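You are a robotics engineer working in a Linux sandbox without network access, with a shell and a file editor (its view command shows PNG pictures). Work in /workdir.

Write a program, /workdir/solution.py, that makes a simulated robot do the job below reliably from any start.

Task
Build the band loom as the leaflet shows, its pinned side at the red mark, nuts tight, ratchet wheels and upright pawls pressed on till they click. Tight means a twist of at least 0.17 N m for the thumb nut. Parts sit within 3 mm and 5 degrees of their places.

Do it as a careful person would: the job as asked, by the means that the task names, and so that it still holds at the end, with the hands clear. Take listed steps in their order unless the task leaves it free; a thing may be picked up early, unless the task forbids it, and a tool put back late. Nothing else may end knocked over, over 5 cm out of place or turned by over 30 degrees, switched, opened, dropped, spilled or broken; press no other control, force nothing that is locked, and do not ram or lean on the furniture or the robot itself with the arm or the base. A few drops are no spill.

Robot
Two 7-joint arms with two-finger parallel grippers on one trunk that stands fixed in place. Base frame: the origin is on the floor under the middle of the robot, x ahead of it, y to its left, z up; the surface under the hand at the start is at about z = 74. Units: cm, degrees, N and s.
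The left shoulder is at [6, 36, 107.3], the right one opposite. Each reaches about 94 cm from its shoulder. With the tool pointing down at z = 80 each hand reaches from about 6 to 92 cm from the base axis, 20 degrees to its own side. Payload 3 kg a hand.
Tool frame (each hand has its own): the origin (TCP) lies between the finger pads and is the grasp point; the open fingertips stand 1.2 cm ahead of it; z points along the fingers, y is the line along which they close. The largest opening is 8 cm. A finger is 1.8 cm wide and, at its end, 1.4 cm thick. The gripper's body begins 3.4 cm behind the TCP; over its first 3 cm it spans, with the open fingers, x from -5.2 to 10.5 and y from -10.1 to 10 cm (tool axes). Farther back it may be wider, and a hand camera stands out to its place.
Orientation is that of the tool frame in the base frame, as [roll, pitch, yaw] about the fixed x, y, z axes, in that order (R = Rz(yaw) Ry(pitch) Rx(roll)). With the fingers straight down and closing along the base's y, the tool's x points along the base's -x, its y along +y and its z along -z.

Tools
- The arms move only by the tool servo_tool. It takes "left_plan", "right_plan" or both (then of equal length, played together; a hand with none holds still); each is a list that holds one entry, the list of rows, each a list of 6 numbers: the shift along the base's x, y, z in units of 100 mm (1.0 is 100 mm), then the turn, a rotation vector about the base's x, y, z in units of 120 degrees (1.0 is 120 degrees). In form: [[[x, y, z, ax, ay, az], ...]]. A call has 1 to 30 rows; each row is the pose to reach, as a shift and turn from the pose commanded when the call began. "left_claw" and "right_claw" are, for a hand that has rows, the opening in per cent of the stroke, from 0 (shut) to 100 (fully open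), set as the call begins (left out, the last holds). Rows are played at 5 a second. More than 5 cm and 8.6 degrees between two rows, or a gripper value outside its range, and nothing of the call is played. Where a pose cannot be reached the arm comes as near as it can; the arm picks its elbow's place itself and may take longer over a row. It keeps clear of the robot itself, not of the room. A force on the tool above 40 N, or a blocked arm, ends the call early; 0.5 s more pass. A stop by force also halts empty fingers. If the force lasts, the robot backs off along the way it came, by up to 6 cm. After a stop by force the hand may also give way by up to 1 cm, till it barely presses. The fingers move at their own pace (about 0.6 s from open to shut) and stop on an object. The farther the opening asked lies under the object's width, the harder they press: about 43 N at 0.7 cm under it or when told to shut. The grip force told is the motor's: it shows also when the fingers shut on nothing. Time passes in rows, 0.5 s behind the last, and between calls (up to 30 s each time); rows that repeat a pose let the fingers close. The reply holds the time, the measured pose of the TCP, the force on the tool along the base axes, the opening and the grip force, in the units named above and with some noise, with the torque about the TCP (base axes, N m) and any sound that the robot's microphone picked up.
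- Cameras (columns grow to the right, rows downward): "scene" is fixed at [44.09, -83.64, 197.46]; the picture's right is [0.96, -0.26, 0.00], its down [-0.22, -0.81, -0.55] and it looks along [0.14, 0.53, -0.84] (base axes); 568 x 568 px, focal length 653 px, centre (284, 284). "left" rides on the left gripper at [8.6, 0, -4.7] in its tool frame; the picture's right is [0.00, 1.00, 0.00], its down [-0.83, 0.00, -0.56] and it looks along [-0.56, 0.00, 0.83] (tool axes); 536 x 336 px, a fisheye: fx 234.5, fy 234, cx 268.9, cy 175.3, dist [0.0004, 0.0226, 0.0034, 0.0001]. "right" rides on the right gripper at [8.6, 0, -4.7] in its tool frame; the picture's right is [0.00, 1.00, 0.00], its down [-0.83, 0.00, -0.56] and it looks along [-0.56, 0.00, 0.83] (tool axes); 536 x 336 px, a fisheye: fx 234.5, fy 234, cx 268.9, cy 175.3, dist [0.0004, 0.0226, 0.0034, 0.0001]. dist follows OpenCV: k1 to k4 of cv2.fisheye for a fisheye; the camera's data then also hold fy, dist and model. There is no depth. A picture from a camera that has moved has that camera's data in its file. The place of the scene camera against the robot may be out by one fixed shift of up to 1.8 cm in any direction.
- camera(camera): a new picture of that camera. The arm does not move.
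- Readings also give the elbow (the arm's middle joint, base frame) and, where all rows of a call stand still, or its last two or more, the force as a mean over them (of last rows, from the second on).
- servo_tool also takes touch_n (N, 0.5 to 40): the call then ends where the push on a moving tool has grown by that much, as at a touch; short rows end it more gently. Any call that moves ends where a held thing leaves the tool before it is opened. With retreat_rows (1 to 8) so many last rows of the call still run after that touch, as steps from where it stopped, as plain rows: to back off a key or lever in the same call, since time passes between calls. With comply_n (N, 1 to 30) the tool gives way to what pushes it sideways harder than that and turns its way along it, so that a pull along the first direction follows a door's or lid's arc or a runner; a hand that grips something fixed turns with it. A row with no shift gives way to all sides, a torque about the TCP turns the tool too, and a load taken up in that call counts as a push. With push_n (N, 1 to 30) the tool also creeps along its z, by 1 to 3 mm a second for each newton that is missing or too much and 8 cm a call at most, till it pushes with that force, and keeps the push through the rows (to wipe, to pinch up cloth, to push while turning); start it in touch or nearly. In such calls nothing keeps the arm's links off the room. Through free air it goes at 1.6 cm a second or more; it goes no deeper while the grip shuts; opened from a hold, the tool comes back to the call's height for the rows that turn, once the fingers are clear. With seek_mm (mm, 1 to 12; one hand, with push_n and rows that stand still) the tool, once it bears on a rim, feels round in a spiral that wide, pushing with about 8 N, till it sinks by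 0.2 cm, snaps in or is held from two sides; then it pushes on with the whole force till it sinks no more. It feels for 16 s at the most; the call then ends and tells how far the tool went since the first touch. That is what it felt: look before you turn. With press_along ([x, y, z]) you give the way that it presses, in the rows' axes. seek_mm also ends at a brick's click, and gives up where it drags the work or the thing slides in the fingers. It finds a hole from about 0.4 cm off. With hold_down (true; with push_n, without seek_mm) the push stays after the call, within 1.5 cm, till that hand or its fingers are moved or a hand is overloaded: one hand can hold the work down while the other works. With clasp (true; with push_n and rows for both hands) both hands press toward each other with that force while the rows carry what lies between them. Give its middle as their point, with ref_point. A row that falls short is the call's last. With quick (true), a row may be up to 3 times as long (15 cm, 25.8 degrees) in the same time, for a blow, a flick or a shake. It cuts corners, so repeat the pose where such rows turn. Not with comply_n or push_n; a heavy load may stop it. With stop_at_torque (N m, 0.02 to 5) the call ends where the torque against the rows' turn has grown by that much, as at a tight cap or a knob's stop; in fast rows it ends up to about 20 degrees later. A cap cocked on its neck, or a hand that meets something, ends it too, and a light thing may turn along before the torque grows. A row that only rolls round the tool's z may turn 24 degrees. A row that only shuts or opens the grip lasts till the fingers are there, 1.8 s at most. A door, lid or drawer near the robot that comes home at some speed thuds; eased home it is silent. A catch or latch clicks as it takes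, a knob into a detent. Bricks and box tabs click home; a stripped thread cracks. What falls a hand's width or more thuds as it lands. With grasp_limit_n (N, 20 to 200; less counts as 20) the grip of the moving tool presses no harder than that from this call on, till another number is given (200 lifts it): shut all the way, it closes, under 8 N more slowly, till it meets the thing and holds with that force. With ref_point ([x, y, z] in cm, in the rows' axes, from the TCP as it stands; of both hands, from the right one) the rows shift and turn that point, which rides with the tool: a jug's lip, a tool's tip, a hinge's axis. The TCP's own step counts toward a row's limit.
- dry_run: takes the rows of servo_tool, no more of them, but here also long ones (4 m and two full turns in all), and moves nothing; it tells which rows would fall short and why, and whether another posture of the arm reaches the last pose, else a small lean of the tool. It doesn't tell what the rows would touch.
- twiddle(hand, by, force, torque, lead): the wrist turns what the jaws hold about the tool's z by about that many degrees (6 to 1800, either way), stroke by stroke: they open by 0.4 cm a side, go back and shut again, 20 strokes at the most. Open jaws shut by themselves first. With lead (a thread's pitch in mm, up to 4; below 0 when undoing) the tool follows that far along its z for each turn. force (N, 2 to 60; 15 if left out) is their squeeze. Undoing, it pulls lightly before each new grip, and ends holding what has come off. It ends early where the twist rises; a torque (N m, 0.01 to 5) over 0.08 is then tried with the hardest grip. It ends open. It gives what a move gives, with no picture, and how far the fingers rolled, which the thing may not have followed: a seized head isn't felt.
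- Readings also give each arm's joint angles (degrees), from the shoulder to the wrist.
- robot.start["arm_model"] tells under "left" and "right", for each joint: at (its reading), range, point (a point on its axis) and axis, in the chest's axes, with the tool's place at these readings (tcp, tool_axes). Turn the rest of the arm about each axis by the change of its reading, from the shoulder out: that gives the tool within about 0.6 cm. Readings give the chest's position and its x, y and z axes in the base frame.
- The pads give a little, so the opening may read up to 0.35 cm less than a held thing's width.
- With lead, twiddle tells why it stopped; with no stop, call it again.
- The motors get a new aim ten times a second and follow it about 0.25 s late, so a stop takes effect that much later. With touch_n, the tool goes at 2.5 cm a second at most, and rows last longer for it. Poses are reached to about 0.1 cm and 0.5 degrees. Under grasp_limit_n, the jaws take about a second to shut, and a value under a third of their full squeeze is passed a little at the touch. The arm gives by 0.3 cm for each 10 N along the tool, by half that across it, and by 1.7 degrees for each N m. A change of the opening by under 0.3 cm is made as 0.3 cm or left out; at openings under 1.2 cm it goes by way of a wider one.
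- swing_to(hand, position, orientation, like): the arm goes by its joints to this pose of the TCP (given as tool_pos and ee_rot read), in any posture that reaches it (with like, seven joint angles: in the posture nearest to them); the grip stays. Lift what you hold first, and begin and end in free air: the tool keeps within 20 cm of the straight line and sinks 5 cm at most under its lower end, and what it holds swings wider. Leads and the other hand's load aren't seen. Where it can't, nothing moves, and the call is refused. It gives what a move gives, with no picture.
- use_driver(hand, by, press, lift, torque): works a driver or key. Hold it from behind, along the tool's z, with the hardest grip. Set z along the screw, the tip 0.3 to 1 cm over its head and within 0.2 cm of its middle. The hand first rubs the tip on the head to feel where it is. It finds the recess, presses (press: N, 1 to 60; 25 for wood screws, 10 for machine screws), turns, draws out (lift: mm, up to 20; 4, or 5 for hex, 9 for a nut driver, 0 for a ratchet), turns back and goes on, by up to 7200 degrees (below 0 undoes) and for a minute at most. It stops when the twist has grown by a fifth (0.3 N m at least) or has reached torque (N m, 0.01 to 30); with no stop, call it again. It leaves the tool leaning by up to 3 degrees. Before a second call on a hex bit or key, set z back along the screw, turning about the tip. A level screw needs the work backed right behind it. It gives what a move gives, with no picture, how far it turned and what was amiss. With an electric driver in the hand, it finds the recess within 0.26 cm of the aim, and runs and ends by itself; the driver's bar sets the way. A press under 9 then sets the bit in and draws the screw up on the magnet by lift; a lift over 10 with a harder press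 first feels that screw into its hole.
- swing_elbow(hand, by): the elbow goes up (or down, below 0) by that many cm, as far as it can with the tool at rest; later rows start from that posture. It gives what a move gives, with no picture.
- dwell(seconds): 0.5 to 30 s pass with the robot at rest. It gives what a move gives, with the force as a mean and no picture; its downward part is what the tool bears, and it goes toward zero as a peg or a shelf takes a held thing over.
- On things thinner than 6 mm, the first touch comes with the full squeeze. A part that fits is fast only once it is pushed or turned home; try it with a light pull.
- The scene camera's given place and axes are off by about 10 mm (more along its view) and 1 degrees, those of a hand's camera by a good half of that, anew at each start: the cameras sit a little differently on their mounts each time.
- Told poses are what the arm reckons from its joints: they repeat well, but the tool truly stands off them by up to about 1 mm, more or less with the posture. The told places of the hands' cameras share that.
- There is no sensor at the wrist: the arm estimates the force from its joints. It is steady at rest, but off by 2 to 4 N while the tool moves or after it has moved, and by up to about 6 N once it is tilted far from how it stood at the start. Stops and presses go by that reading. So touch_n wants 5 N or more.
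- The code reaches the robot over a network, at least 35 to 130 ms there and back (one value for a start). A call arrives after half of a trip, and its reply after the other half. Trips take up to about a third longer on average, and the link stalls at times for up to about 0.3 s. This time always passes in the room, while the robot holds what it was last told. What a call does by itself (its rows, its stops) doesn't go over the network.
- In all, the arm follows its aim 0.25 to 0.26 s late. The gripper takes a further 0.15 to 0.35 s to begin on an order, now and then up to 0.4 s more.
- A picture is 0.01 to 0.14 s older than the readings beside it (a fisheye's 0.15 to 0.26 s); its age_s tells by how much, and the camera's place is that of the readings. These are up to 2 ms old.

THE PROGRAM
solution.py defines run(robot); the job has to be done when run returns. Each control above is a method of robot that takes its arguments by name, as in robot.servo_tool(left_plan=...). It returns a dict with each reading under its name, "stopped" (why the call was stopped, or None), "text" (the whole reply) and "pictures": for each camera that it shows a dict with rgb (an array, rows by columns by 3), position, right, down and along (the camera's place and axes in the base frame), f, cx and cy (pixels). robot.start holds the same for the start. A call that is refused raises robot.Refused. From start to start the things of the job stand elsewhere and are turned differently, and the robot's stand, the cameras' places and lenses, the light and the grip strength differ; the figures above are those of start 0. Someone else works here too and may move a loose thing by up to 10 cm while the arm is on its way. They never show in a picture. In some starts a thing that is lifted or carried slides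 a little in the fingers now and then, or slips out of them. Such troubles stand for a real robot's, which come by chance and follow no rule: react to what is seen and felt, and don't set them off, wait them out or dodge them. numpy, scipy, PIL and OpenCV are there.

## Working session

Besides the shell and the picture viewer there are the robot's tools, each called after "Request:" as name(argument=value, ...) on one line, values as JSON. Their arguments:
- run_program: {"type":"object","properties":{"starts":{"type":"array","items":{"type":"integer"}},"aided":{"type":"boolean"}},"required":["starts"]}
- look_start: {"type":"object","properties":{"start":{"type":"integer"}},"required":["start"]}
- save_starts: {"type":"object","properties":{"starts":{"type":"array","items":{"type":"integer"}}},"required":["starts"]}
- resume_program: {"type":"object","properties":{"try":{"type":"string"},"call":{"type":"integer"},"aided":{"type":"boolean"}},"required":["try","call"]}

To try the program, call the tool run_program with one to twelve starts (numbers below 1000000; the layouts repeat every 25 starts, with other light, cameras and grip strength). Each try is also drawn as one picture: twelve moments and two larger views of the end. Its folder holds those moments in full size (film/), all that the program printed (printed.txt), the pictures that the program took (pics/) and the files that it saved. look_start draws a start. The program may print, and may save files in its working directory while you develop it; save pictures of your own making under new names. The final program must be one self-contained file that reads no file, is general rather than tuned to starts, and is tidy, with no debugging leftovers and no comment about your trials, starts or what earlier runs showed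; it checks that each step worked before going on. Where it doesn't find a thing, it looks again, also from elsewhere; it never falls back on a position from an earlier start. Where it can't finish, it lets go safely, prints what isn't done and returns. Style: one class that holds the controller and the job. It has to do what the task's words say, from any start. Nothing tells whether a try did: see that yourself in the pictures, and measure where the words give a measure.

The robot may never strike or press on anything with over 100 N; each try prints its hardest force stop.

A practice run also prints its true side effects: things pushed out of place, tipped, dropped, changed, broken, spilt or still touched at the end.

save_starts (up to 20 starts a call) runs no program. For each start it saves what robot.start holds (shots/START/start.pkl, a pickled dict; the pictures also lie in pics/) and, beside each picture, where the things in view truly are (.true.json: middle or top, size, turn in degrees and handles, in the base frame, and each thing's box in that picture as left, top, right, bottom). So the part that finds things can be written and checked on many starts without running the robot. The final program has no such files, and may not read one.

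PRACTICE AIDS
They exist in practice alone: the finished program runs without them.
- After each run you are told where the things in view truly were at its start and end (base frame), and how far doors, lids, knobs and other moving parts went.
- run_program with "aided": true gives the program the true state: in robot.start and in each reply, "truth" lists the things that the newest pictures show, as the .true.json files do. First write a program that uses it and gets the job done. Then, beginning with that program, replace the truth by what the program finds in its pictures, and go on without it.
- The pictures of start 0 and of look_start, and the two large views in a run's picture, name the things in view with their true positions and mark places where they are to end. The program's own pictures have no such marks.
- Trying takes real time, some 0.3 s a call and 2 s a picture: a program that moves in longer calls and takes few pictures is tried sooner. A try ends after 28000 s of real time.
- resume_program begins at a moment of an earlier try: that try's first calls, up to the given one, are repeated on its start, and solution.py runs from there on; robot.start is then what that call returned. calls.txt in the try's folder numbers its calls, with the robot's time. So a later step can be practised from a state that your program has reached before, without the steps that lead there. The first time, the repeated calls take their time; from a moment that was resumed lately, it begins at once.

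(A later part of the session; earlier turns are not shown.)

```bash
cd /workdir && ls && wc -l src/*.py && cat src/h_builder.py
```

```text
ba.py
data.py
dev.py
dev_tail.py
e1.py
e2.py
e3.py
e4.py
e5.py
geo.py
he0.pkl
ik.py
m1.pkl
m2.pkl
mk.py
mont.py
mount0.pkl
old
ortho.py
pics
rect.py
runs
s1.py
s2.py
scan.py
scenes.pkl
shots
solution.py
src
start0
t1.py
t10.py
t11.py
t12.py
t13.py
t14.py
t15.py
t16.py
t17.py
t18.py
t19.py
t2.py
t20.py
t21.py
t22.py
t23.py
t3.py
t4.py
t5.py
t6.py
t7.py
t8.py
t9.py
tab.py
v
xlib.py
   87 src/a_geometry.py
  251 src/b_shapes.py
   52 src/c_camera.py
  164 src/d_fit.py
  156 src/e_find.py
   49 src/f_arms.py
  224 src/g_plan.py
  415 src/h_builder.py
 1398 total

# ---------------------------------------------------------------- the job

# Pairs of lookouts for the two hands: x, y, yaw and lean.
LOOKOUTS = (((57, 50, 0, 0), (57, -22, 0, 0)), ((57, 14, 0, 0), (57, -60, 0, 0)),
            ((72, 8, -180, -18), (74, -52, 180, -18)), ((74, 44, -180, -18), (72, -18, 180, -18)))
PARKING = {"left": pointing_down((48, 47, 105)), "right": pointing_down((48, -47, 105))}
# Where a hand ends up when it swings from pointing down to pointing ahead, and the joint angles for both.
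AHEAD = {"left": pointing_down((54, 8, 104), 180, -90), "right": pointing_down((54, -8, 104), 180, -90)}
DOWN_POSTURE, AHEAD_POSTURE = [-6, -18, -6, 140, -3, 58, -10], [45, 5, 0, 145, -130, 68, -18]
WHOLE_TABLE = (48, 99, -76, 70)
# How far off a thing that stands on the table may be, and how far to search for it.
FLAT, ROUGH = (1, 1, 0.05, 0.1, 0.1, 3), (0.4, 0.4, 0.01, 0.01, 0.01, 2)
HOVER = 4.5
# A nut slides on till this far over the rail; then its thread's pitch, a stroke's angle and the twist to reach (N m).
THREAD, PITCH, STROKE, TIGHT = 0.6, 0.1, 280, 0.22


class LoomBuilder:
    """Finds the parts, slides the base to the table's edge and seats the parts in the leaflet's order."""

    def __init__(self, robot):
        self.robot, self.readings = robot, robot.start
        self.aim = {hand: self.tool(hand) for hand in HANDS}
        self.told = {hand: inverse(self.tool(hand)) @ self.camera_pose(robot.start["pictures"][hand]) for hand in HANDS}
        self.mount = {hand: Record(pose=self.told[hand]) for hand in HANDS}
        self.load = dict.fromkeys(HANDS)
        self.things, self.base, self.table = [], None, None

    # ------------------------------------------------------------ arms and cameras

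    def tool(self, hand):
        pose = shift(*self.readings[hand + "_tool_pos"])
        pose[:3, :3] = Rotation.from_euler("xyz", self.readings[hand + "_ee_rot"], degrees=True).as_matrix()
        return pose

    def width(self, hand):
        return self.readings[hand + "_width"]

    @staticmethod
    def camera_pose(picture):
        pose = shift(*picture["position"])
        pose[:3, :3] = Rotation.from_matrix(np.array([picture[k] for k in ("right", "down", "along")]).T).as_matrix()
        return pose

    def note(self, readings):
        """Takes in a reply: held parts go with their hands."""
        self.readings = readings
        for hand, load in self.load.items():
            if load:
                load.part.pose = self.tool(hand) @ load.held

    def play(self, paths, rest=0, **options):
        """Leads hands through poses, and tells whether they came to the end unhindered."""
        count = max(map(len, paths.values())) + rest
        paths = {hand: path + path[-1:] * (count - len(path)) for hand, path in paths.items()}
        done = 0
        while done < count:
            rows = {hand: np.array([gap(self.aim[hand], pose) for pose in path[done:done + 30]]) for hand, path in paths.items()}
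            wide = np.flatnonzero(np.max([np.linalg.norm(r[:, 3:], axis=1) for r in rows.values()], axis=0) > 165)
            size = wide[0] if len(wide) else min(30, count - done)
            plans = {hand + "_plan": [(r[:size] / (10, 10, 10, 120, 120, 120)).tolist()] for hand, r in rows.items()}
            self.note(self.robot.servo_tool(**plans, **options))
            done += size
            stopped = self.readings["stopped"]
            for hand, path in paths.items():
                if not stopped and "push_n" not in options:
                    self.aim[hand] = path[done - 1]
                elif "touch_n" in options and "on the row's line" in stopped:
                    way = unit(gap(self.aim[hand], path[done - 1])[:3])
                    self.aim[hand] = moved(self.aim[hand], way * (gap(self.aim[hand], self.tool(hand))[:3] @ way))
                else:
                    self.aim[hand] = self.tool(hand)
            if stopped:
                return False
        return True

    def go(self, hand, goal, pace=3.0, rest=0, **options):
        return self.play({hand: stretch_of(hand, self.aim[hand], goal, pace)}, rest, **options)

    def set_fingers(self, width, *hands):
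        self.play({hand: [self.aim[hand]] for hand in hands}, **{hand + "_claw": 12.5 * width for hand in hands})

    def travel(self, hand, goal, width=None):
        """Takes a hand over the things to a pose."""
        load = self.load[hand] and self.load[hand].part
        path = route(hand, self.aim[hand], goal, width or self.width(hand), self.things, load)
        options = {} if width is None else {hand + "_claw": 12.5 * width}
        if not self.play({hand: path}, rest=2, **options):
            raise RuntimeError("the %s hand was stopped on its way: %s" % (hand, self.readings["stopped"]))

    def park(self, hand):
        if np.linalg.norm(gap(self.aim[hand], PARKING[hand])) > 5:
            self.travel(hand, PARKING[hand])

    def swing(self, hand, goal, posture):
        """Goes by the joints to a pose whose fingers close along y."""
        pitch = np.degrees(np.arctan2(goal[0, 2], goal[0, 0]))
        self.note(self.robot.swing_to(hand=hand, position=goal[:3, 3].tolist(), orientation=[0, pitch, 0], like=posture))
        self.aim[hand] = self.tool(hand)

    def line_up(self, hand, goal, way):
        """Brings the held part exactly to a pose. It always arrives along the same way, since the joints stick a little."""
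        load, aim = self.load[hand], goal
        for _ in range(3):
            tool = aim @ inverse(load.held)
            self.play({hand: stretch_of(hand, self.aim[hand], moved(tool, -0.8 * way), 2.0) + [moved(tool, -0.4 * way), tool]}, rest=2)
            miss = gap(load.part.pose, goal)
            if np.linalg.norm(np.cross(miss[:3], way)) < 0.04 and np.linalg.norm(miss[3:]) < 0.3 and abs(miss[:3] @ way) < 0.15:
                break
            aim = moved(aim, 0.8 * miss)

    def look(self, hand):
        """A view from a hand's camera. A picture is older than its pose, so it waits till the arm has stopped creeping."""
        for _ in range(3):
            before = self.tool(hand)
            self.note(self.robot.dwell(seconds=0.5))
            if (np.abs(gap(before, self.tool(hand))) < (0.08,) * 3 + (0.15,) * 3).all():
                break
        picture = self.robot.camera(camera=hand)["pictures"][hand]
        shades = [Record(shape=finger_shade(round(self.width(hand), 1)), pose=self.tool(hand)),
                  Record(shape=hand_shape(round(self.width(OTHER[hand]), 1)), pose=self.tool(OTHER[hand]))]
        return Record(rgb=picture["rgb"], image=picture["rgb"].astype(np.float32), dist=np.array(picture["dist"]),
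                      focus=np.array([picture["f"], picture["fy"]]), centre=np.array([picture["cx"], picture["cy"]]),
                      tool=self.camera_pose(picture) @ inverse(self.told[hand]), mount=self.mount[hand], shades=shades)

    # ------------------------------------------------------------ knowing where things are

    def group(self, thing):
        """The things that move together with one, the carrier first."""
        carrier = thing.rack or thing
        return [carrier] + [other for other in self.things if other.rack is carrier]

    def look_round(self):
        views = []
        for spots in LOOKOUTS:
            goals = {hand: pointing_down((x, y, 105), yaw, lean) for hand, (x, y, yaw, lean) in zip(HANDS, spots)}
            self.play({hand: stretch_of(hand, self.aim[hand], goals[hand]) for hand in HANDS}, rest=2)
            views += [self.look(hand) for hand in HANDS]
        return views

    def find(self, views, kind):
        """Adds the likeliest new thing of a kind, with what stands in it, and gives that group."""
        first = new_thing(kind, lying(0, 0, 0))
        group = [first] + [new_thing(inside, first.pose @ offset, first) for inside, offset in RACKED.get(kind, ())]
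        put_at(group, likeliest(views, self.things, group, WHOLE_TABLE)[1])
        self.things += group
        return group

    def survey(self):
        """Finds the table and all things on it, and how the hands' cameras truly sit."""
        views, mounts = self.look_round(), list(self.mount.values())
        for mount in mounts:
            mount.table = table_colour([view for view in views if view.mount is mount])
        large = [self.find(views, kind) for kind in ("base", "panel rack", "board rack", "cradle")]
        for mount in mounts:
            fit([view for view in views if view.mount is mount], self.things, large[:1], FLAT, (0.3, 0.3, 0.01, 0.01, 0.01, 0.7), [mount])
        for group in large[1:]:
            fit(views, self.things, [group], FLAT, ROUGH)
        fit(views, self.things, large, FLAT, None, mounts)
        for kind in ["rail", "wheel", "pawl"] * 2 + ["nut"] * 4:
            fit(views, self.things, [self.find(views, kind)], FLAT, ROUGH)
        fit(views, self.things, [[thing] for thing in self.things], FLAT, None, mounts)
        pinned, plain = large[1][1:]
        if pins_seen(views, self.things, plain) > pins_seen(views, self.things, pinned):
            pinned.pose, plain.pose = plain.pose, pinned.pose
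        self.base, self.table = large[0][0], table_outline(views, self.things)

    def refit(self, views, thing):
        """Corrects the place of a standing thing, and tells whether it is about where it was thought to be."""
        group, before = self.group(thing), (thing.rack or thing).pose
        phases = (0, 7.5, -7.5) if group[0].kind == "wheel" else (0,)
        found = best_fit(views, self.things, group, [before @ turn(z=phase) for phase in phases], FLAT, ROUGH)
        if found.share > 0.5 and colour_share(views, self.things, thing)[0] > 0.3:
            return True
        put_at(group, before)
        return False

    def refit_load(self, hand, views):
        """Corrects where the held part sits in the fingers."""
        load = self.load[hand]
        frame = Record(shape=hand_shape(0.0), pose=self.tool(hand))
        found = fit(views, self.things, [[frame, load.part]], (0.08, 0.03, 0.05, 0.1, 0.2, 0.2), (0.08, 0.02, 0.05, 0.01, 0.2, 0.1))[0]
        load.held = inverse(self.tool(hand)) @ load.part.pose
        return found

    # ------------------------------------------------------------ taking and leaving

    def grasp(self, hand, part, take):
        """Shuts a hand on a part. Tells whether it has it."""
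        width = WIDTH[part.kind]
        self.travel(hand, part.pose @ take @ shift(z=-HOVER), width + GAPE)
        if not self.refit([self.look(hand)], part):
            raise RuntimeError("the %s is not where it was" % part.kind)
        tool = part.pose @ take
        self.go(hand, tool @ shift(z=-HOVER + 0.5))
        if self.go(hand, tool, 0.5, touch_n=9):
            self.set_fingers(0, hand)
            if -0.45 < self.width(hand) - width < 0.25:
                return True
            self.set_fingers(width + GAPE, hand)
        self.go(hand, tool @ shift(z=-HOVER))
        return False

    def pick(self, part, plan):
        """Takes a part and lifts it out of what it stands in. Tells whether that worked."""
        hand = plan.hand
        self.park(OTHER[hand])
        if not self.grasp(hand, part, plan.take):
            return False
        off = gap(inverse(plan.take), inverse(self.tool(hand)) @ part.pose) * (1, 0, 1, 0, 1, 0)
        part.rack, self.load[hand] = None, Record(part=part, held=moved(inverse(plan.leave), off))
        self.go(hand, moved(self.aim[hand], 2.5 * UP), 0.8)
        return True

    def let_go(self, hand, back=HOVER):
        """Opens the fingers a little and draws them off the part."""
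        self.load[hand] = None
        self.set_fingers(self.width(hand) + GAPE + 0.1, hand)
        self.go(hand, self.aim[hand] @ shift(z=-back), 1.5, rest=2)

    def set_down(self, hand, goal):
        """Stands the held part on the table."""
        load = self.load[hand]
        self.travel(hand, moved(goal, 1.5 * UP) @ inverse(load.held))
        self.refit_load(hand, [self.look(hand)])
        self.go(hand, moved(goal, 0.5 * UP) @ inverse(load.held))
        self.go(hand, moved(goal, -0.1 * UP) @ inverse(load.held), 0.2, touch_n=6)
        self.let_go(hand)
        load.part.pose = goal

    def fetch(self, parts, goals, hands=HANDS):
        """Takes one of some parts in a grip that serves at one of some goals, by way of a rest on the table
        if need be. Gives the plan of that carry."""
        for _ in range(6):
            near = np.array([self.base.pose[0, 3] + 8, self.base.pose[1, 3] / 2])
            plans = [(plan_carry(part, goals, self.things, free_places(part, self.things, self.table, near), hands), part) for part in parts]
            plan, part = min(plans, key=lambda pair: pair[0].cost if pair[0] else np.inf)
            if plan is None:
                break
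            if self.pick(part, plan):
                if any(plan.goal is goal for goal in goals):
                    return plan
                self.set_down(plan.hand, plan.goal)
        raise RuntimeError("no %s could be taken" % parts[0].kind)

    # ------------------------------------------------------------ the building site

    def slide_base(self, path):
        """Draws the base along a path, with each hand on a stud."""
        others = [thing for thing in self.things if thing is not self.base]
        grips_ = plan_slide(path, others)
        for hand in HANDS:
            self.travel(hand, self.base.pose @ grips_[hand] @ shift(z=-HOVER), 2.5)
        if not self.refit([self.look(hand) for hand in HANDS], self.base):
            raise RuntimeError("the base is not where it was")
        self.play({hand: stretch_of(hand, self.aim[hand], self.base.pose @ grips_[hand], 0.8) for hand in HANDS}, touch_n=9)
        self.set_fingers(0, *HANDS)
        path = slide_of(self.base.pose, path[-1])
        self.play({hand: [pose @ grips_[hand] for pose in path] for hand in HANDS}, rest=1)
        self.base.pose = path[-1]
        self.set_fingers(2.5, *HANDS)
        self.play({hand: stretch_of(hand, self.aim[hand], self.aim[hand] @ shift(z=-HOVER), 1.5) for hand in HANDS}, rest=2)
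        self.refit([self.look(hand) for hand in HANDS], self.base)

    def prepare_site(self):
        """Brings the base to the table's edge, red mark to the front, where both hands can work all round it."""
        y = self.base.pose[1, 3]
        edge = max(min(x for x in np.arange(40, 70, 0.25) if cv2.pointPolygonTest(self.table, (x, y + side), False) >= 0)
                   for side in (-16, 16))
        path = slide_of(self.base.pose, lying(edge + 7.3, y, -90))
        for thing in [thing for thing in self.things if thing.kind in WIDTH and thing.rack is None]:
            if min(footprint_room(self.base, pose, cloud([thing])) for pose in path) < 2.5:
                ghosts = [new_thing("base", pose) for pose in path[::4]]
                places = free_places(thing, self.things + ghosts, self.table, (68, 70) if thing.kind == "rail" else thing.pose[:2, 3])
                plan = self.fetch([thing], list(islice(places, 10)))
                self.set_down(plan.hand, plan.goal)
        self.slide_base(path)

    # ------------------------------------------------------------ seating parts

    def hover(self, hand, seat):
        """Brings the held part before its seat."""
        load = self.load[hand]
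        self.travel(hand, self.base.pose @ seat @ shift(z=ENTRY[load.part.kind] + 1.0) @ inverse(load.held))

    def insert(self, hand, seat, force=8):
        """Leads the held part into its seat, feeling round for it if need be. Tells whether it went home."""
        load = self.load[hand]
        entry, short = ENTRY[load.part.kind], THREAD if load.part.kind == "nut" else 0.0
        for _ in range(3):
            views = [self.look(hand)]
            self.refit_load(hand, views)
            fit(views, self.things, [self.group(self.base)], (0.3, 0.3, 0.04, 0.04, 0.04, 1), (0.2, 0.2, 0.01, 0.01, 0.01, 0.4))
            goal = self.base.pose @ seat
            way = -goal[:3, 2]
            self.line_up(hand, goal @ shift(z=entry + 0.4), way)
            start = self.aim[hand]
            self.go(hand, moved(start, way * (entry - short + 0.55)), 0.25, touch_n=7)
            if (inverse(goal) @ load.part.pose)[2, 3] > short + 0.3 or force > 8:
                holder = self.tool(OTHER[hand])
                self.play({hand: [self.aim[hand]] * 3}, seek_mm=3, push_n=force, press_along=way.tolist())
                given = gap(holder, self.tool(OTHER[hand]))[:3] * (1, 1, 0)
                put_at(self.group(self.base), moved(self.base.pose, given))
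                self.aim[OTHER[hand]] = moved(self.aim[OTHER[hand]], given)
            if (inverse(self.base.pose @ seat) @ load.part.pose)[2, 3] < short + 0.3:
                return True
            self.go(hand, moved(start, -0.6 * way), 1.0, rest=2)
        return False

    def loose(self, kind):
        return [thing for thing in self.things if thing.kind == kind and thing.rack is not self.base]

    def lower_in(self, kind, seat):
        """Takes a part and lowers it into its seat. Gives the hand, which still holds it."""
        hand = self.fetch(self.loose(kind), [self.base.pose @ seat]).hand
        self.hover(hand, seat)
        if not self.insert(hand, seat):
            raise RuntimeError("the %s did not go in" % kind)
        return hand

    def seated(self, hand, seat):
        """Notes that the held part is now in its seat."""
        part, self.load[hand] = self.load[hand].part, None
        part.rack, part.pose = self.base, self.base.pose @ seat
        return part

    def set_in(self, kind, seat):
        hand = self.lower_in(kind, seat)
        self.seated(hand, seat)
        self.let_go(hand)

    # ------------------------------------------------------------ nuts

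    def turn_nut(self, hand, centre, strokes):
        """Turns a nut clockwise, in strokes as long as the wrist allows, and stops early if it resists."""
        def rolls(first, last):
            return [pointing_down((*centre[:2], TABLE + RAIL_TOP + 1.6), bearing(hand, centre) + angle)
                    for angle in np.linspace(first, last, int(abs(last - first) / 23) + 2)]

        high = SPIN_RANGE[hand][1] - 20
        for _ in range(strokes):
            self.set_fingers(WIDTH["nut"] + GAPE, hand)
            self.play({hand: rolls(spin(hand, self.aim[hand]), high)}, rest=1)
            self.set_fingers(0, hand)
            if abs(self.width(hand) - WIDTH["nut"]) > 0.3:
                raise RuntimeError("a nut came off its stud")
            if not self.play({hand: rolls(high, high - STROKE)}, stop_at_torque=0.3):
                break

    def tighten(self, hand, centre, turns):
        """Runs a nut down, which has about so many turns to go, till the wrist feels the twist asked for."""
        for _ in range(4):
            self.turn_nut(hand, centre, int(turns * 360 / STROKE) + 2)
            self.set_fingers(WIDTH["nut"] + GAPE, hand)
            self.go(hand, moved(self.aim[hand], 0.15 * UP))
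            self.note(self.robot.twiddle(hand=hand, by=90, lead=10 * PITCH, torque=TIGHT))
            self.aim[hand] = self.tool(hand)
            if "torque asked" in (self.readings["stopped"] or ""):
                return
        raise RuntimeError("a nut does not come tight")

    def screw_down(self, kind, first_seat, second_seat):
        """Fastens one rail. A lone nut would lever the rail up, so the first stays loose till the second is tight."""
        hand = self.lower_in(kind, first_seat)
        centre, nut = self.load[hand].part.pose[:3, 3], self.seated(hand, first_seat)
        self.turn_nut(hand, centre, int((THREAD - 0.13) / PITCH * 360 / STROKE))
        self.let_go(hand)
        second = self.lower_in(kind, second_seat)
        centre = self.load[second].part.pose[:3, 3]
        self.seated(second, second_seat)
        self.tighten(second, centre, THREAD / PITCH)
        self.let_go(second)
        self.park(OTHER[hand])
        tool = pointing_down(nut.pose[:3, 3] + 1.7 * UP, bearing(hand, nut.pose[:3, 3]) + np.mean(SPIN_RANGE[hand]))
        if not self.grasp(hand, nut, inverse(nut.pose) @ tool):
            raise RuntimeError("a nut could not be taken to tighten it")
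        self.tighten(hand, nut.pose[:3, 3], 1.5)
        self.let_go(hand)

    # ------------------------------------------------------------ wheels and pawls

    def press_on(self, kind, seat):
        """One hand presses a part on from the front, while the other holds the loom by the rail behind it."""
        rail = max((thing for thing in self.things if thing.kind == "rail"), key=lambda thing: thing.pose[0, 3])
        backing = plan_backing(rail, self.base.pose @ seat, self.things)
        hand = self.fetch(self.loose(kind), [self.base.pose @ seat], [OTHER[holder] for holder in backing]).hand
        holder = OTHER[hand]
        self.park(hand)
        self.swing(hand, AHEAD[hand], AHEAD_POSTURE)
        self.hover(hand, seat)
        if not self.grasp(holder, rail, backing[holder]):
            raise RuntimeError("the loom could not be held")
        if not self.insert(hand, seat, 30):
            raise RuntimeError("the %s did not go on" % kind)
        self.seated(hand, seat)
        self.let_go(hand, 3.0)
        self.let_go(holder)
        self.refit([self.look(side) for side in HANDS], self.base)
        self.park(holder)
        self.travel(hand, AHEAD[hand])
        self.swing(hand, PARKING[hand], DOWN_POSTURE)

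    def build(self):
        self.survey()
        self.prepare_site()
        for kind, *seats in SEATS:
            self.assemble(kind, *seats)

    def assemble(self, kind, *seats):
        {"nut": self.screw_down, "wheel": self.press_on, "pawl": self.press_on}.get(kind, self.set_in)(kind, *seats)


def run(robot):
    LoomBuilder(robot).build()
```

```bash
cd /workdir && cat src/a_geometry.py src/b_shapes.py src/c_camera.py
```

```text
"""Builds the band loom of the leaflet with a two-armed robot.

Lengths are cm, forces N, angles degrees. A pose is a 4 x 4 matrix. The loom's frame lies on the
table under the middle of the base: u runs along it, v across it away from the red mark, w up.
"""
from functools import lru_cache
from itertools import islice
from types import SimpleNamespace as Record

import cv2
import numpy as np
from scipy.spatial import cKDTree
from scipy.spatial.transform import Rotation

HANDS = ("left", "right")
OTHER = {"left": "right", "right": "left"}
TABLE = 74.0
UP = np.array([0.0, 0.0, 1.0])


# ---------------------------------------------------------------- poses

def shift(x=0.0, y=0.0, z=0.0):
    pose = np.eye(4)
    pose[:3, 3] = x, y, z
    return pose


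def turn(x=0.0, y=0.0, z=0.0):
    """The pose of a rotation vector."""
    pose = np.eye(4)
    pose[:3, :3] = cv2.Rodrigues(np.radians([float(x), float(y), float(z)]))[0]
    return pose


def nudge(step):
    """The pose of a shift and a rotation vector, given as six numbers."""
    return shift(*step[:3]) @ turn(*step[3:6])


def inverse(pose):
    back = np.eye(4)
    back[:3, :3] = pose[:3, :3].T
    back[:3, 3] = -pose[:3, :3].T @ pose[:3, 3]
    return back


def carry(pose, points):
    return np.asarray(points, float) @ pose[:3, :3].T + pose[:3, 3]


def gap(start, end):
    """The shift and the rotation vector, in the outer axes, that lead from one pose to another."""
    spin = Rotation.from_matrix(end[:3, :3] @ start[:3, :3].T).as_rotvec(degrees=True)
    return np.concatenate([end[:3, 3] - start[:3, 3], spin])


def moved(pose, step):
    """The pose after a shift and a turn about its own origin, both in the outer axes."""
    out = pose.copy()
    out[:3, 3] += step[:3]
    if len(step) > 3:
        out[:3, :3] = turn(*step[3:])[:3, :3] @ pose[:3, :3]
    return out


def heading(pose):
    return np.degrees(np.arctan2(pose[1, 0], pose[0, 0]))


def wrap(angle, period=360.0):
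    return (angle + period / 2) % period - period / 2


def unit(vectors):
    vectors = np.asarray(vectors, float)
    return vectors / np.maximum(np.linalg.norm(vectors, axis=-1, keepdims=True), 1e-9)


def lying(x, y, yaw, z=TABLE):
    return shift(x, y, z) @ turn(z=yaw)


def pointing_down(point, yaw=0.0, lean=0.0):
    """A tool pose. At yaw 0 its camera is on the robot's side; a lean tips the fingers away from the camera."""
    return shift(*point) @ turn(z=yaw) @ turn(y=180 - lean)


# ---------------------------------------------------------------- shapes

def block(u, v, w, stuff, axis=-1):
    """A box or, with an axis, the cylinder that fills it. A single number is a half width."""
    spans = [(-s, s) if np.isscalar(s) else sorted(s) for s in (u, v, w)]
    return np.array([s[0] for s in spans]), np.array([s[1] for s in spans]), axis, stuff


def around(middle, half):
    return middle - half, middle + half


def between(end, cuts):
    """The stretches of -end .. end that lie between the cuts."""
    marks = [-end] + [m for cut in sorted(cuts) for m in cut] + [end]
    return list(zip(marks[::2], marks[1::2]))


def depth_in(shape, points):
    """How far points lie outside each solid of a shape (below 0: inside); points by solids."""
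    off = points[:, None, :] - shape.middle
    out = np.abs(off) - shape.half
    for k in np.flatnonzero(shape.axis >= 0):
        a, b = (shape.axis[k] + 1) % 3, (shape.axis[k] + 2) % 3
        out[:, k, a] = np.hypot(off[:, k, a], off[:, k, b]) - shape.half[k, a]
        out[:, k, b] = -9.0
    return np.linalg.norm(np.maximum(out, 0), axis=2) + np.minimum(out.max(axis=2), 0)


def ray_hits(shape, start, way, grow=0.0):
    """Where rays enter each solid of a shape, in lengths of their way (inf: a miss); rays by solids."""
    way = np.where(np.abs(way) < 1e-9, 1e-9, way)
    half = shape.half + grow
    near = np.empty((len(way), len(half)))
    far = np.empty_like(near)
    for a in range(3):
        centre = (shape.middle[:, a] - start[..., a, None]) / way[:, a, None]
        width = half[:, a] / np.abs(way[:, a, None])
        near = centre - width if a == 0 else np.maximum(near, centre - width)
        far = centre + width if a == 0 else np.minimum(far, centre + width)
    for k in np.flatnonzero(shape.axis >= 0):
        ab = [(shape.axis[k] + 1) % 3, (shape.axis[k] + 2) % 3]
        flat, off = way[:, ab], shape.middle[k, ab] - start[..., ab]
        square = (flat ** 2).sum(1)
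        centre = (flat * off).sum(1) / square
        room = half[k, ab[0]] ** 2 - (off ** 2).sum(-1) + centre ** 2 * square
        width = np.sqrt(np.maximum(room, 0) / square)
        near[:, k] = np.where(room > 0, np.maximum(near[:, k], centre - width), np.inf)
        far[:, k] = np.minimum(far[:, k], centre + width)
    return np.where((near < far) & (far > 0), near, np.inf)


def steps(low, high, pitch):
    count = max(1, int(round((high - low) / pitch)))
    return low + (np.arange(count) + 0.5) * (high - low) / count


def rim(middle, radius, axis, side, pitch, sign=1, arc=(0, 360)):
    """Edge samples round a circle: point, tangent and the outward normals of the two faces that meet there."""
    a, b, c = np.eye(3)[[(axis + 1) % 3, (axis + 2) % 3, axis]]
    angle = steps(*np.radians(arc), min(pitch / radius, 0.5))[:, None]
    out = np.cos(angle) * a + np.sin(angle) * b
    return np.stack([middle + radius * out, np.cross(c, out), sign * out, np.tile(side * c, (len(out), 1))], 1)


def line(start, end, first, second, pitch):
    """Edge samples along a straight edge, in the form that rim gives."""
    start, end = np.array(start, float), np.array(end, float)
    share = steps(0, 1, pitch / np.linalg.norm(end - start))[:, None]
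    rest = [np.tile(unit(v), (len(share), 1)) for v in (end - start, first, second)]
    return np.stack([start + share * (end - start)] + rest, 1)


def skin(shape):
    """Points spread over the faces of a shape's solids, for collision checks."""
    found = []
    for middle, half, axis in zip(shape.middle, shape.half, shape.axis):
        marks = [np.linspace(-1, 1, int(2 * h / 0.9) + 2 + 2 * (axis not in (-1, a))) for a, h in enumerate(half)]
        points = np.stack(np.meshgrid(*marks), -1).reshape(-1, 3)
        points = points[np.abs(points).max(1) == 1]
        if axis >= 0:
            flat = points * (np.arange(3) != axis)
            points += flat * (np.abs(flat).max(1) / np.maximum(np.linalg.norm(flat, axis=1), 1e-9) - 1)[:, None]
        found.append(middle + points * half)
    return np.concatenate(found)


def make_shape(solids, extra=(), pitch=0.2, plain=()):
    """Joins solids to a shape and samples its edges. Solids listed in plain only fill space."""
    low, high, axis, stuff = (np.array(column) for column in zip(*solids))
    shape = Record(middle=(low + high) / 2, half=(high - low) / 2, axis=axis, stuff=stuff, pitch=pitch,
                   low=low.min(0), high=high.max(0))
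    shape.round = [k for k in np.flatnonzero(axis >= 0) if k not in plain]
    edges = list(extra)
    for k in set(range(len(solids))) - set(plain):
        if axis[k] >= 0:
            found = [rim(shape.middle[k] + side * shape.half[k] * np.eye(3)[axis[k]],
                         shape.half[k, (axis[k] + 1) % 3], axis[k], side, pitch) for side in (-1, 1)]
        else:
            found = []
            for a in range(3):
                along, b, c = np.eye(3)[[a, (a + 1) % 3, (a + 2) % 3]]
                for first, second in ((b, c), (b, -c), (-b, c), (-b, -c)):
                    corner = shape.middle[k] + shape.half[k] * (first + second)
                    found.append(line(corner - shape.half[k] * along, corner + shape.half[k] * along,
                                      first, second, pitch))
        found = np.concatenate(found)
        covered = sum(depth_in(shape, found[:, 0] + 0.004 * (i * found[:, 2] + j * found[:, 3])).min(1) < 0
                      for i, j in ((1, 1), (1, -1), (-1, 1)))
        edges.append(found[covered == 0])
    shape.edges = np.concatenate(edges) if edges else np.zeros((0, 4, 3))
    shape.skin = skin(shape)
    return shape


SLAB, ROW, STUD_U, STUD_TOP = 2.0, 4.75, 15.0, 13.0
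PANEL_TOP = SLAB + 8.5
RAIL_TOP = PANEL_TOP + 1.2
BOARD_U, BEAM_U, ROLLER_U, PIN_U = 12.2, 9.8, 4.8, 6.8
BEAM_W, ROLLER_W, PIN_W = PANEL_TOP - 0.77, PANEL_TOP - 0.55, PANEL_TOP - 3.9
STUDS = [(u, v) for v in (ROW, -ROW) for u in (-STUD_U, STUD_U)]


def base_shape():
    rows, holes = [around(v, 0.8) for v in (-ROW, ROW)], [around(u, 2.05) for u in (-8, 8)]
    solids = [block(16.5, v, (0.2, SLAB), "brown") for v in between(7, rows)]
    solids += [block(u, v, (0.2, SLAB), "brown") for u in between(16.5, holes) for v in rows]
    solids += [block(5, (-7.03, -6.02), (0.2, SLAB + 0.03), "red")]
    for u, v in STUDS:
        solids += [block(around(u, 0.28), around(v, 0.28), (SLAB, STUD_TOP - 1.3), "dull", 2),
                   block(around(u, 0.26), around(v, 0.26), (STUD_TOP - 1.3, STUD_TOP), "steel", 2)]
    return make_shape(solids, pitch=0.3)


def panel_shape(pinned):
    grooves = [around(-BOARD_U, 0.45), around(0, 0.35), around(BOARD_U, 0.45)]
    notches = {around(s * u, half): depth for s in (-1, 1) for u, half, depth in ((BEAM_U, 0.65, 1.3), (ROLLER_U, 0.5, 0.95))}
    solids = [block(u, 0.75, (0, 8.5), "pale") for u in between(13.5, grooves + list(notches))]
    solids += [block(u, (-0.75, 0.25), (0, 8.5), "pale") for u in grooves]
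    solids += [block(u, 0.75, (0, 8.5 - depth), "pale") for u, depth in notches.items()]
    solids += [block(around(u, 2), 0.75, (-1.4, 0), "pale") for u in (-8, 8)]
    if pinned:
        solids += [block(around(u, 0.2), (-1.75, -0.75), around(PIN_W - SLAB, 0.2), "brass", 1) for u in (-PIN_U, PIN_U)]
    return make_shape(solids)


def heddle_shape():
    solids = [block(0.3, 4.45, (0, 8.3), "teal"), block(0.3, 3.85, (8.3, 14.1), "teal"),
              block(0.3, 2.2, (14.1, 14.9), "teal"), block(0.3, 0.8, (14.9, 15.5), "teal")]
    extra = []
    for u in (-0.3, 0.3):
        for side in (-1, 1):
            extra += [line((u, side * 3.85, 8.5), (u, side * 3.85, 13.8), (u, 0, 0), (0, side, 0), 0.2),
                      line((u, side * 3.5, 14.35), (u, side * 1.0, 15.4), (u, 0, 0), (0, side * 0.42, 1), 0.2)]
    return make_shape(solids, extra, plain=(1, 2, 3))


def beam_shape(radius, bands):
    solids = [block(radius, v, radius, stuff, 1) for v, stuff in bands]
    solids += [block(radius - 0.1, 3.9, radius - 0.1, "pale", 1), block(0.5, 5.5, 0.5, "pale", 1),
               block(0.3, (-7.0, -5.5), 0.3, "steel", 1)]
    return make_shape(solids)


def rail_shape():
    holes = [rim(np.array([u, 0, w]), 0.38, 2, side, 0.15, -1) for u in (-STUD_U, STUD_U) for w, side in ((0, -1), (1.2, 1))]
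    return make_shape([block(16.2, 0.75, (0, 1.2), "brown")], holes)


def nut_shape():
    holes = [rim(np.array([0, 0, w]), 0.33, 2, side, 0.12, -1) for w, side in ((0, -1), (1.2, 1))]
    return make_shape([block(1.2, 1.2, (0.3, 1.2), "brass", 2), block(0.7, 0.7, (0, 0.3), "brass", 2)], holes, 0.12, plain=(1,))


def wheel_shape():
    corners = [radius * turn(z=middle + angle)[:3, 0] for middle in np.arange(0, 360, 22.5)
               for radius, angle in ((2.15, -9.0), (2.4, -2.0), (2.4, 2.0), (2.15, 9.0))]
    teeth = [line(a + w * UP, b + w * UP, np.cross(b - a, UP), side * UP, 0.15)
             for a, b in zip(corners, corners[1:] + corners[:1]) for w, side in ((0, -1), (0.8, 1))]
    return make_shape([block(2.15, 2.15, (0, 0.8), "black", 2), block(1.18, 1.18, (0.8, 2.3), "black", 2)], teeth, 0.15, plain=(0,))


def pawl_shape():
    wide, narrow, length = 0.9, 0.45, 3.2
    slope = np.degrees(np.arcsin((wide - narrow) / length))
    solids = [block(around(length * s, wide + (narrow - wide) * s), wide + (narrow - wide) * s, (0, 1.2), "red", 2)
              for s in np.linspace(0, 1, 8)]
    extra = []
    for w, side in ((0, -1), (1.2, 1)):
        extra += [rim(np.array([0, 0, w]), wide, 2, side, 0.12, arc=(90 - slope, 270 + slope)),
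                  rim(np.array([length, 0, w]), narrow, 2, side, 0.12, arc=(slope - 90, 90 - slope)),
                  rim(np.array([0, 0, w]), 0.25, 2, side, 0.12, -1)]
        for s in (-1, 1):
            out = np.array([np.sin(np.radians(slope)), s * np.cos(np.radians(slope)), 0])
            extra.append(line((0, 0, w) + wide * out, (length, 0, w) + narrow * out, out, (0, 0, side), 0.12))
    shape = make_shape(solids, extra, 0.12, plain=range(8))
    shape.round = [0, 7]
    return shape


def cradle_shape():
    notches = [around(u, half) for u, half in ((-8.3, 0.73), (-2.3, 0.73), (3.7, 0.56), (8.7, 0.56))]
    solids = [block(10.7, 5.5, (0.2, 0.4), "grey")]
    for v in (around(-ROW, 0.75), around(ROW, 0.75)):
        solids += [block(10.7, v, (0.4, 2.4), "grey")] + [block(u, v, (2.4, 3.4), "grey") for u in between(10.7, notches)]
    return make_shape(solids, pitch=0.3)


def make_shapes():
    stripes = zip(np.linspace(-3, 3, 8), np.linspace(-3, 3, 8)[1:], "red pale red blue red pale red".split())
    return {"base": base_shape(), "pinned": panel_shape(True), "plain": panel_shape(False),
            "board": make_shape([block(0.4, 4.45, (0, 5), "orange")]), "heddle": heddle_shape(),
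            "roller": make_shape([block(0.7, 3.9, 0.7, "orange", 1), block(0.4, 5.5, 0.4, "orange", 1)]),
            "warp": beam_shape(1.9, [((a, b), stuff) for a, b, stuff in stripes]),
            "cloth": beam_shape(1.5, [(3.0, "blue")]), "rail": rail_shape(), "nut": nut_shape(),
            "wheel": wheel_shape(), "pawl": pawl_shape(), "cradle": cradle_shape(),
            "panel rack": make_shape([block(11, 5.5, (0.2, 1.6), "grey")], pitch=0.3),
            "board rack": make_shape([block(6.25, 5.25, (0.2, 2.2), "grey")], pitch=0.3)}


SHAPES = make_shapes()


@lru_cache
def hand_shape(width):
    """The gripper in its tool frame, with the fingers this far apart; the first six solids are the fingers."""
    solids = []
    for side in (-1, 1):
        inner = side * width / 2
        solids += [block(0.9, (inner, inner + side * 1.45), (-0.7, 1.2), "hand"),
                   block(1.0, (inner + side * 0.6, inner + side * 2.2), (-2.0, -0.7), "hand"),
                   block(1.1, (inner + side * 0.6, inner + side * 2.7), (-3.4, -2.0), "hand")]
    solids += [block(2.0, 10.1, (-4.6, -3.4), "hand"), block(2.5, 10.3, (-6.5, -4.6), "hand"),
               block(3.2, 10.3, (-11.5, -6.5), "hand"), block((-5.3, -2.0), 1.7, (-8.4, -4.3), "hand"),
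               block((7.2, 11.2), 1.7, (-8.4, -4.4), "hand"), block((2.5, 7.2), 0.8, (-10.0, -6.5), "hand"),
               block(4.6, (-4.6, 9.6), (-17.0, -11.5), "hand"), block(5.5, 5.5, (-27.0, -17.0), "hand", 2)]
    return make_shape(solids, plain=range(len(solids)))


@lru_cache
def finger_shade(width):
    """What the hand's own camera sees of the hand, with the clear edges of the fingertips."""
    solids, edges = [block(2.2, 10.1, (-6.0, -3.2), "hand")], []
    for side in (-1, 1):
        pad, back, outer = (side * (width / 2 + thick) for thick in (0.0, 0.91, 1.4))
        solids += [block(0.88, (pad, outer), (-0.8, 0.88), "hand"),
                   block(1.1, (pad + side * 0.4, pad + side * 2.7), (-3.4, -0.7), "hand")]
        edges += [line((0.88, y, -0.45), (0.88, y, 0.75), (1, 0, 0), (0, side, 0), 0.12) for y in (back, outer)]
        edges += [line((0.88, pad + side * 0.15, 0.88), (0.88, outer - side * 0.1, 0.88), (1, 0, 0), (0, 0, 1), 0.12)]
    return make_shape(solids, edges, 0.12, plain=range(len(solids)))

# ---------------------------------------------------------------- cameras

def to_pixels(view, local):
    """The pixels of points given in the camera's own axes."""
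    if view.dist is None:
        scale = 1 / np.maximum(local[..., 2], 1e-3)
    else:
        across = np.maximum(np.hypot(local[..., 0], local[..., 1]), 1e-9)
        angle = np.arctan2(across, local[..., 2])
        scale = angle * np.polyval(np.append(view.dist[::-1], 1), angle ** 2) / across
    return local[..., :2] * scale[..., None] * view.focus + view.centre


def to_rays(view, pixels):
    """Unit rays, in the camera's own axes, through pixels."""
    flat = (np.asarray(pixels, float) - view.centre) / view.focus
    if view.dist is None:
        return unit(np.concatenate([flat, np.ones(flat.shape[:-1] + (1,))], -1))
    bent = np.maximum(np.linalg.norm(flat, axis=-1, keepdims=True), 1e-9)
    angle = bent
    for _ in range(6):
        angle = bent / np.polyval(np.append(view.dist[::-1], 1), angle ** 2)
    return np.concatenate([flat / bent * np.sin(angle), np.cos(angle)], -1)


def eye(view):
    """The pose of the camera that took a view."""
    return view.tool @ view.mount.pose


def project(view, points):
    return to_pixels(view, carry(inverse(eye(view)), points))


def on_level(view, pixels, height):
    """Where the rays through pixels meet a level plane."""
    camera = eye(view)
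    way = to_rays(view, pixels) @ camera[:3, :3].T
    return camera[:3, 3] + way * ((height - camera[2, 3]) / np.minimum(way[..., 2:], -1e-3))


def sample(image, pixels, border=cv2.BORDER_REPLICATE):
    pixels = pixels.astype(np.float32)
    return cv2.remap(image, pixels[..., 0], pixels[..., 1], cv2.INTER_LINEAR, borderMode=border)


def in_picture(view, pixels, margin=4):
    rows, columns = view.rgb.shape[:2]
    inside = ((pixels > margin) & (pixels < (columns - 1 - margin, rows - 1 - margin))).all(-1)
    return inside if view.dist is None else inside & (np.linalg.norm(pixels - view.centre, axis=-1) < 262 - margin)
```

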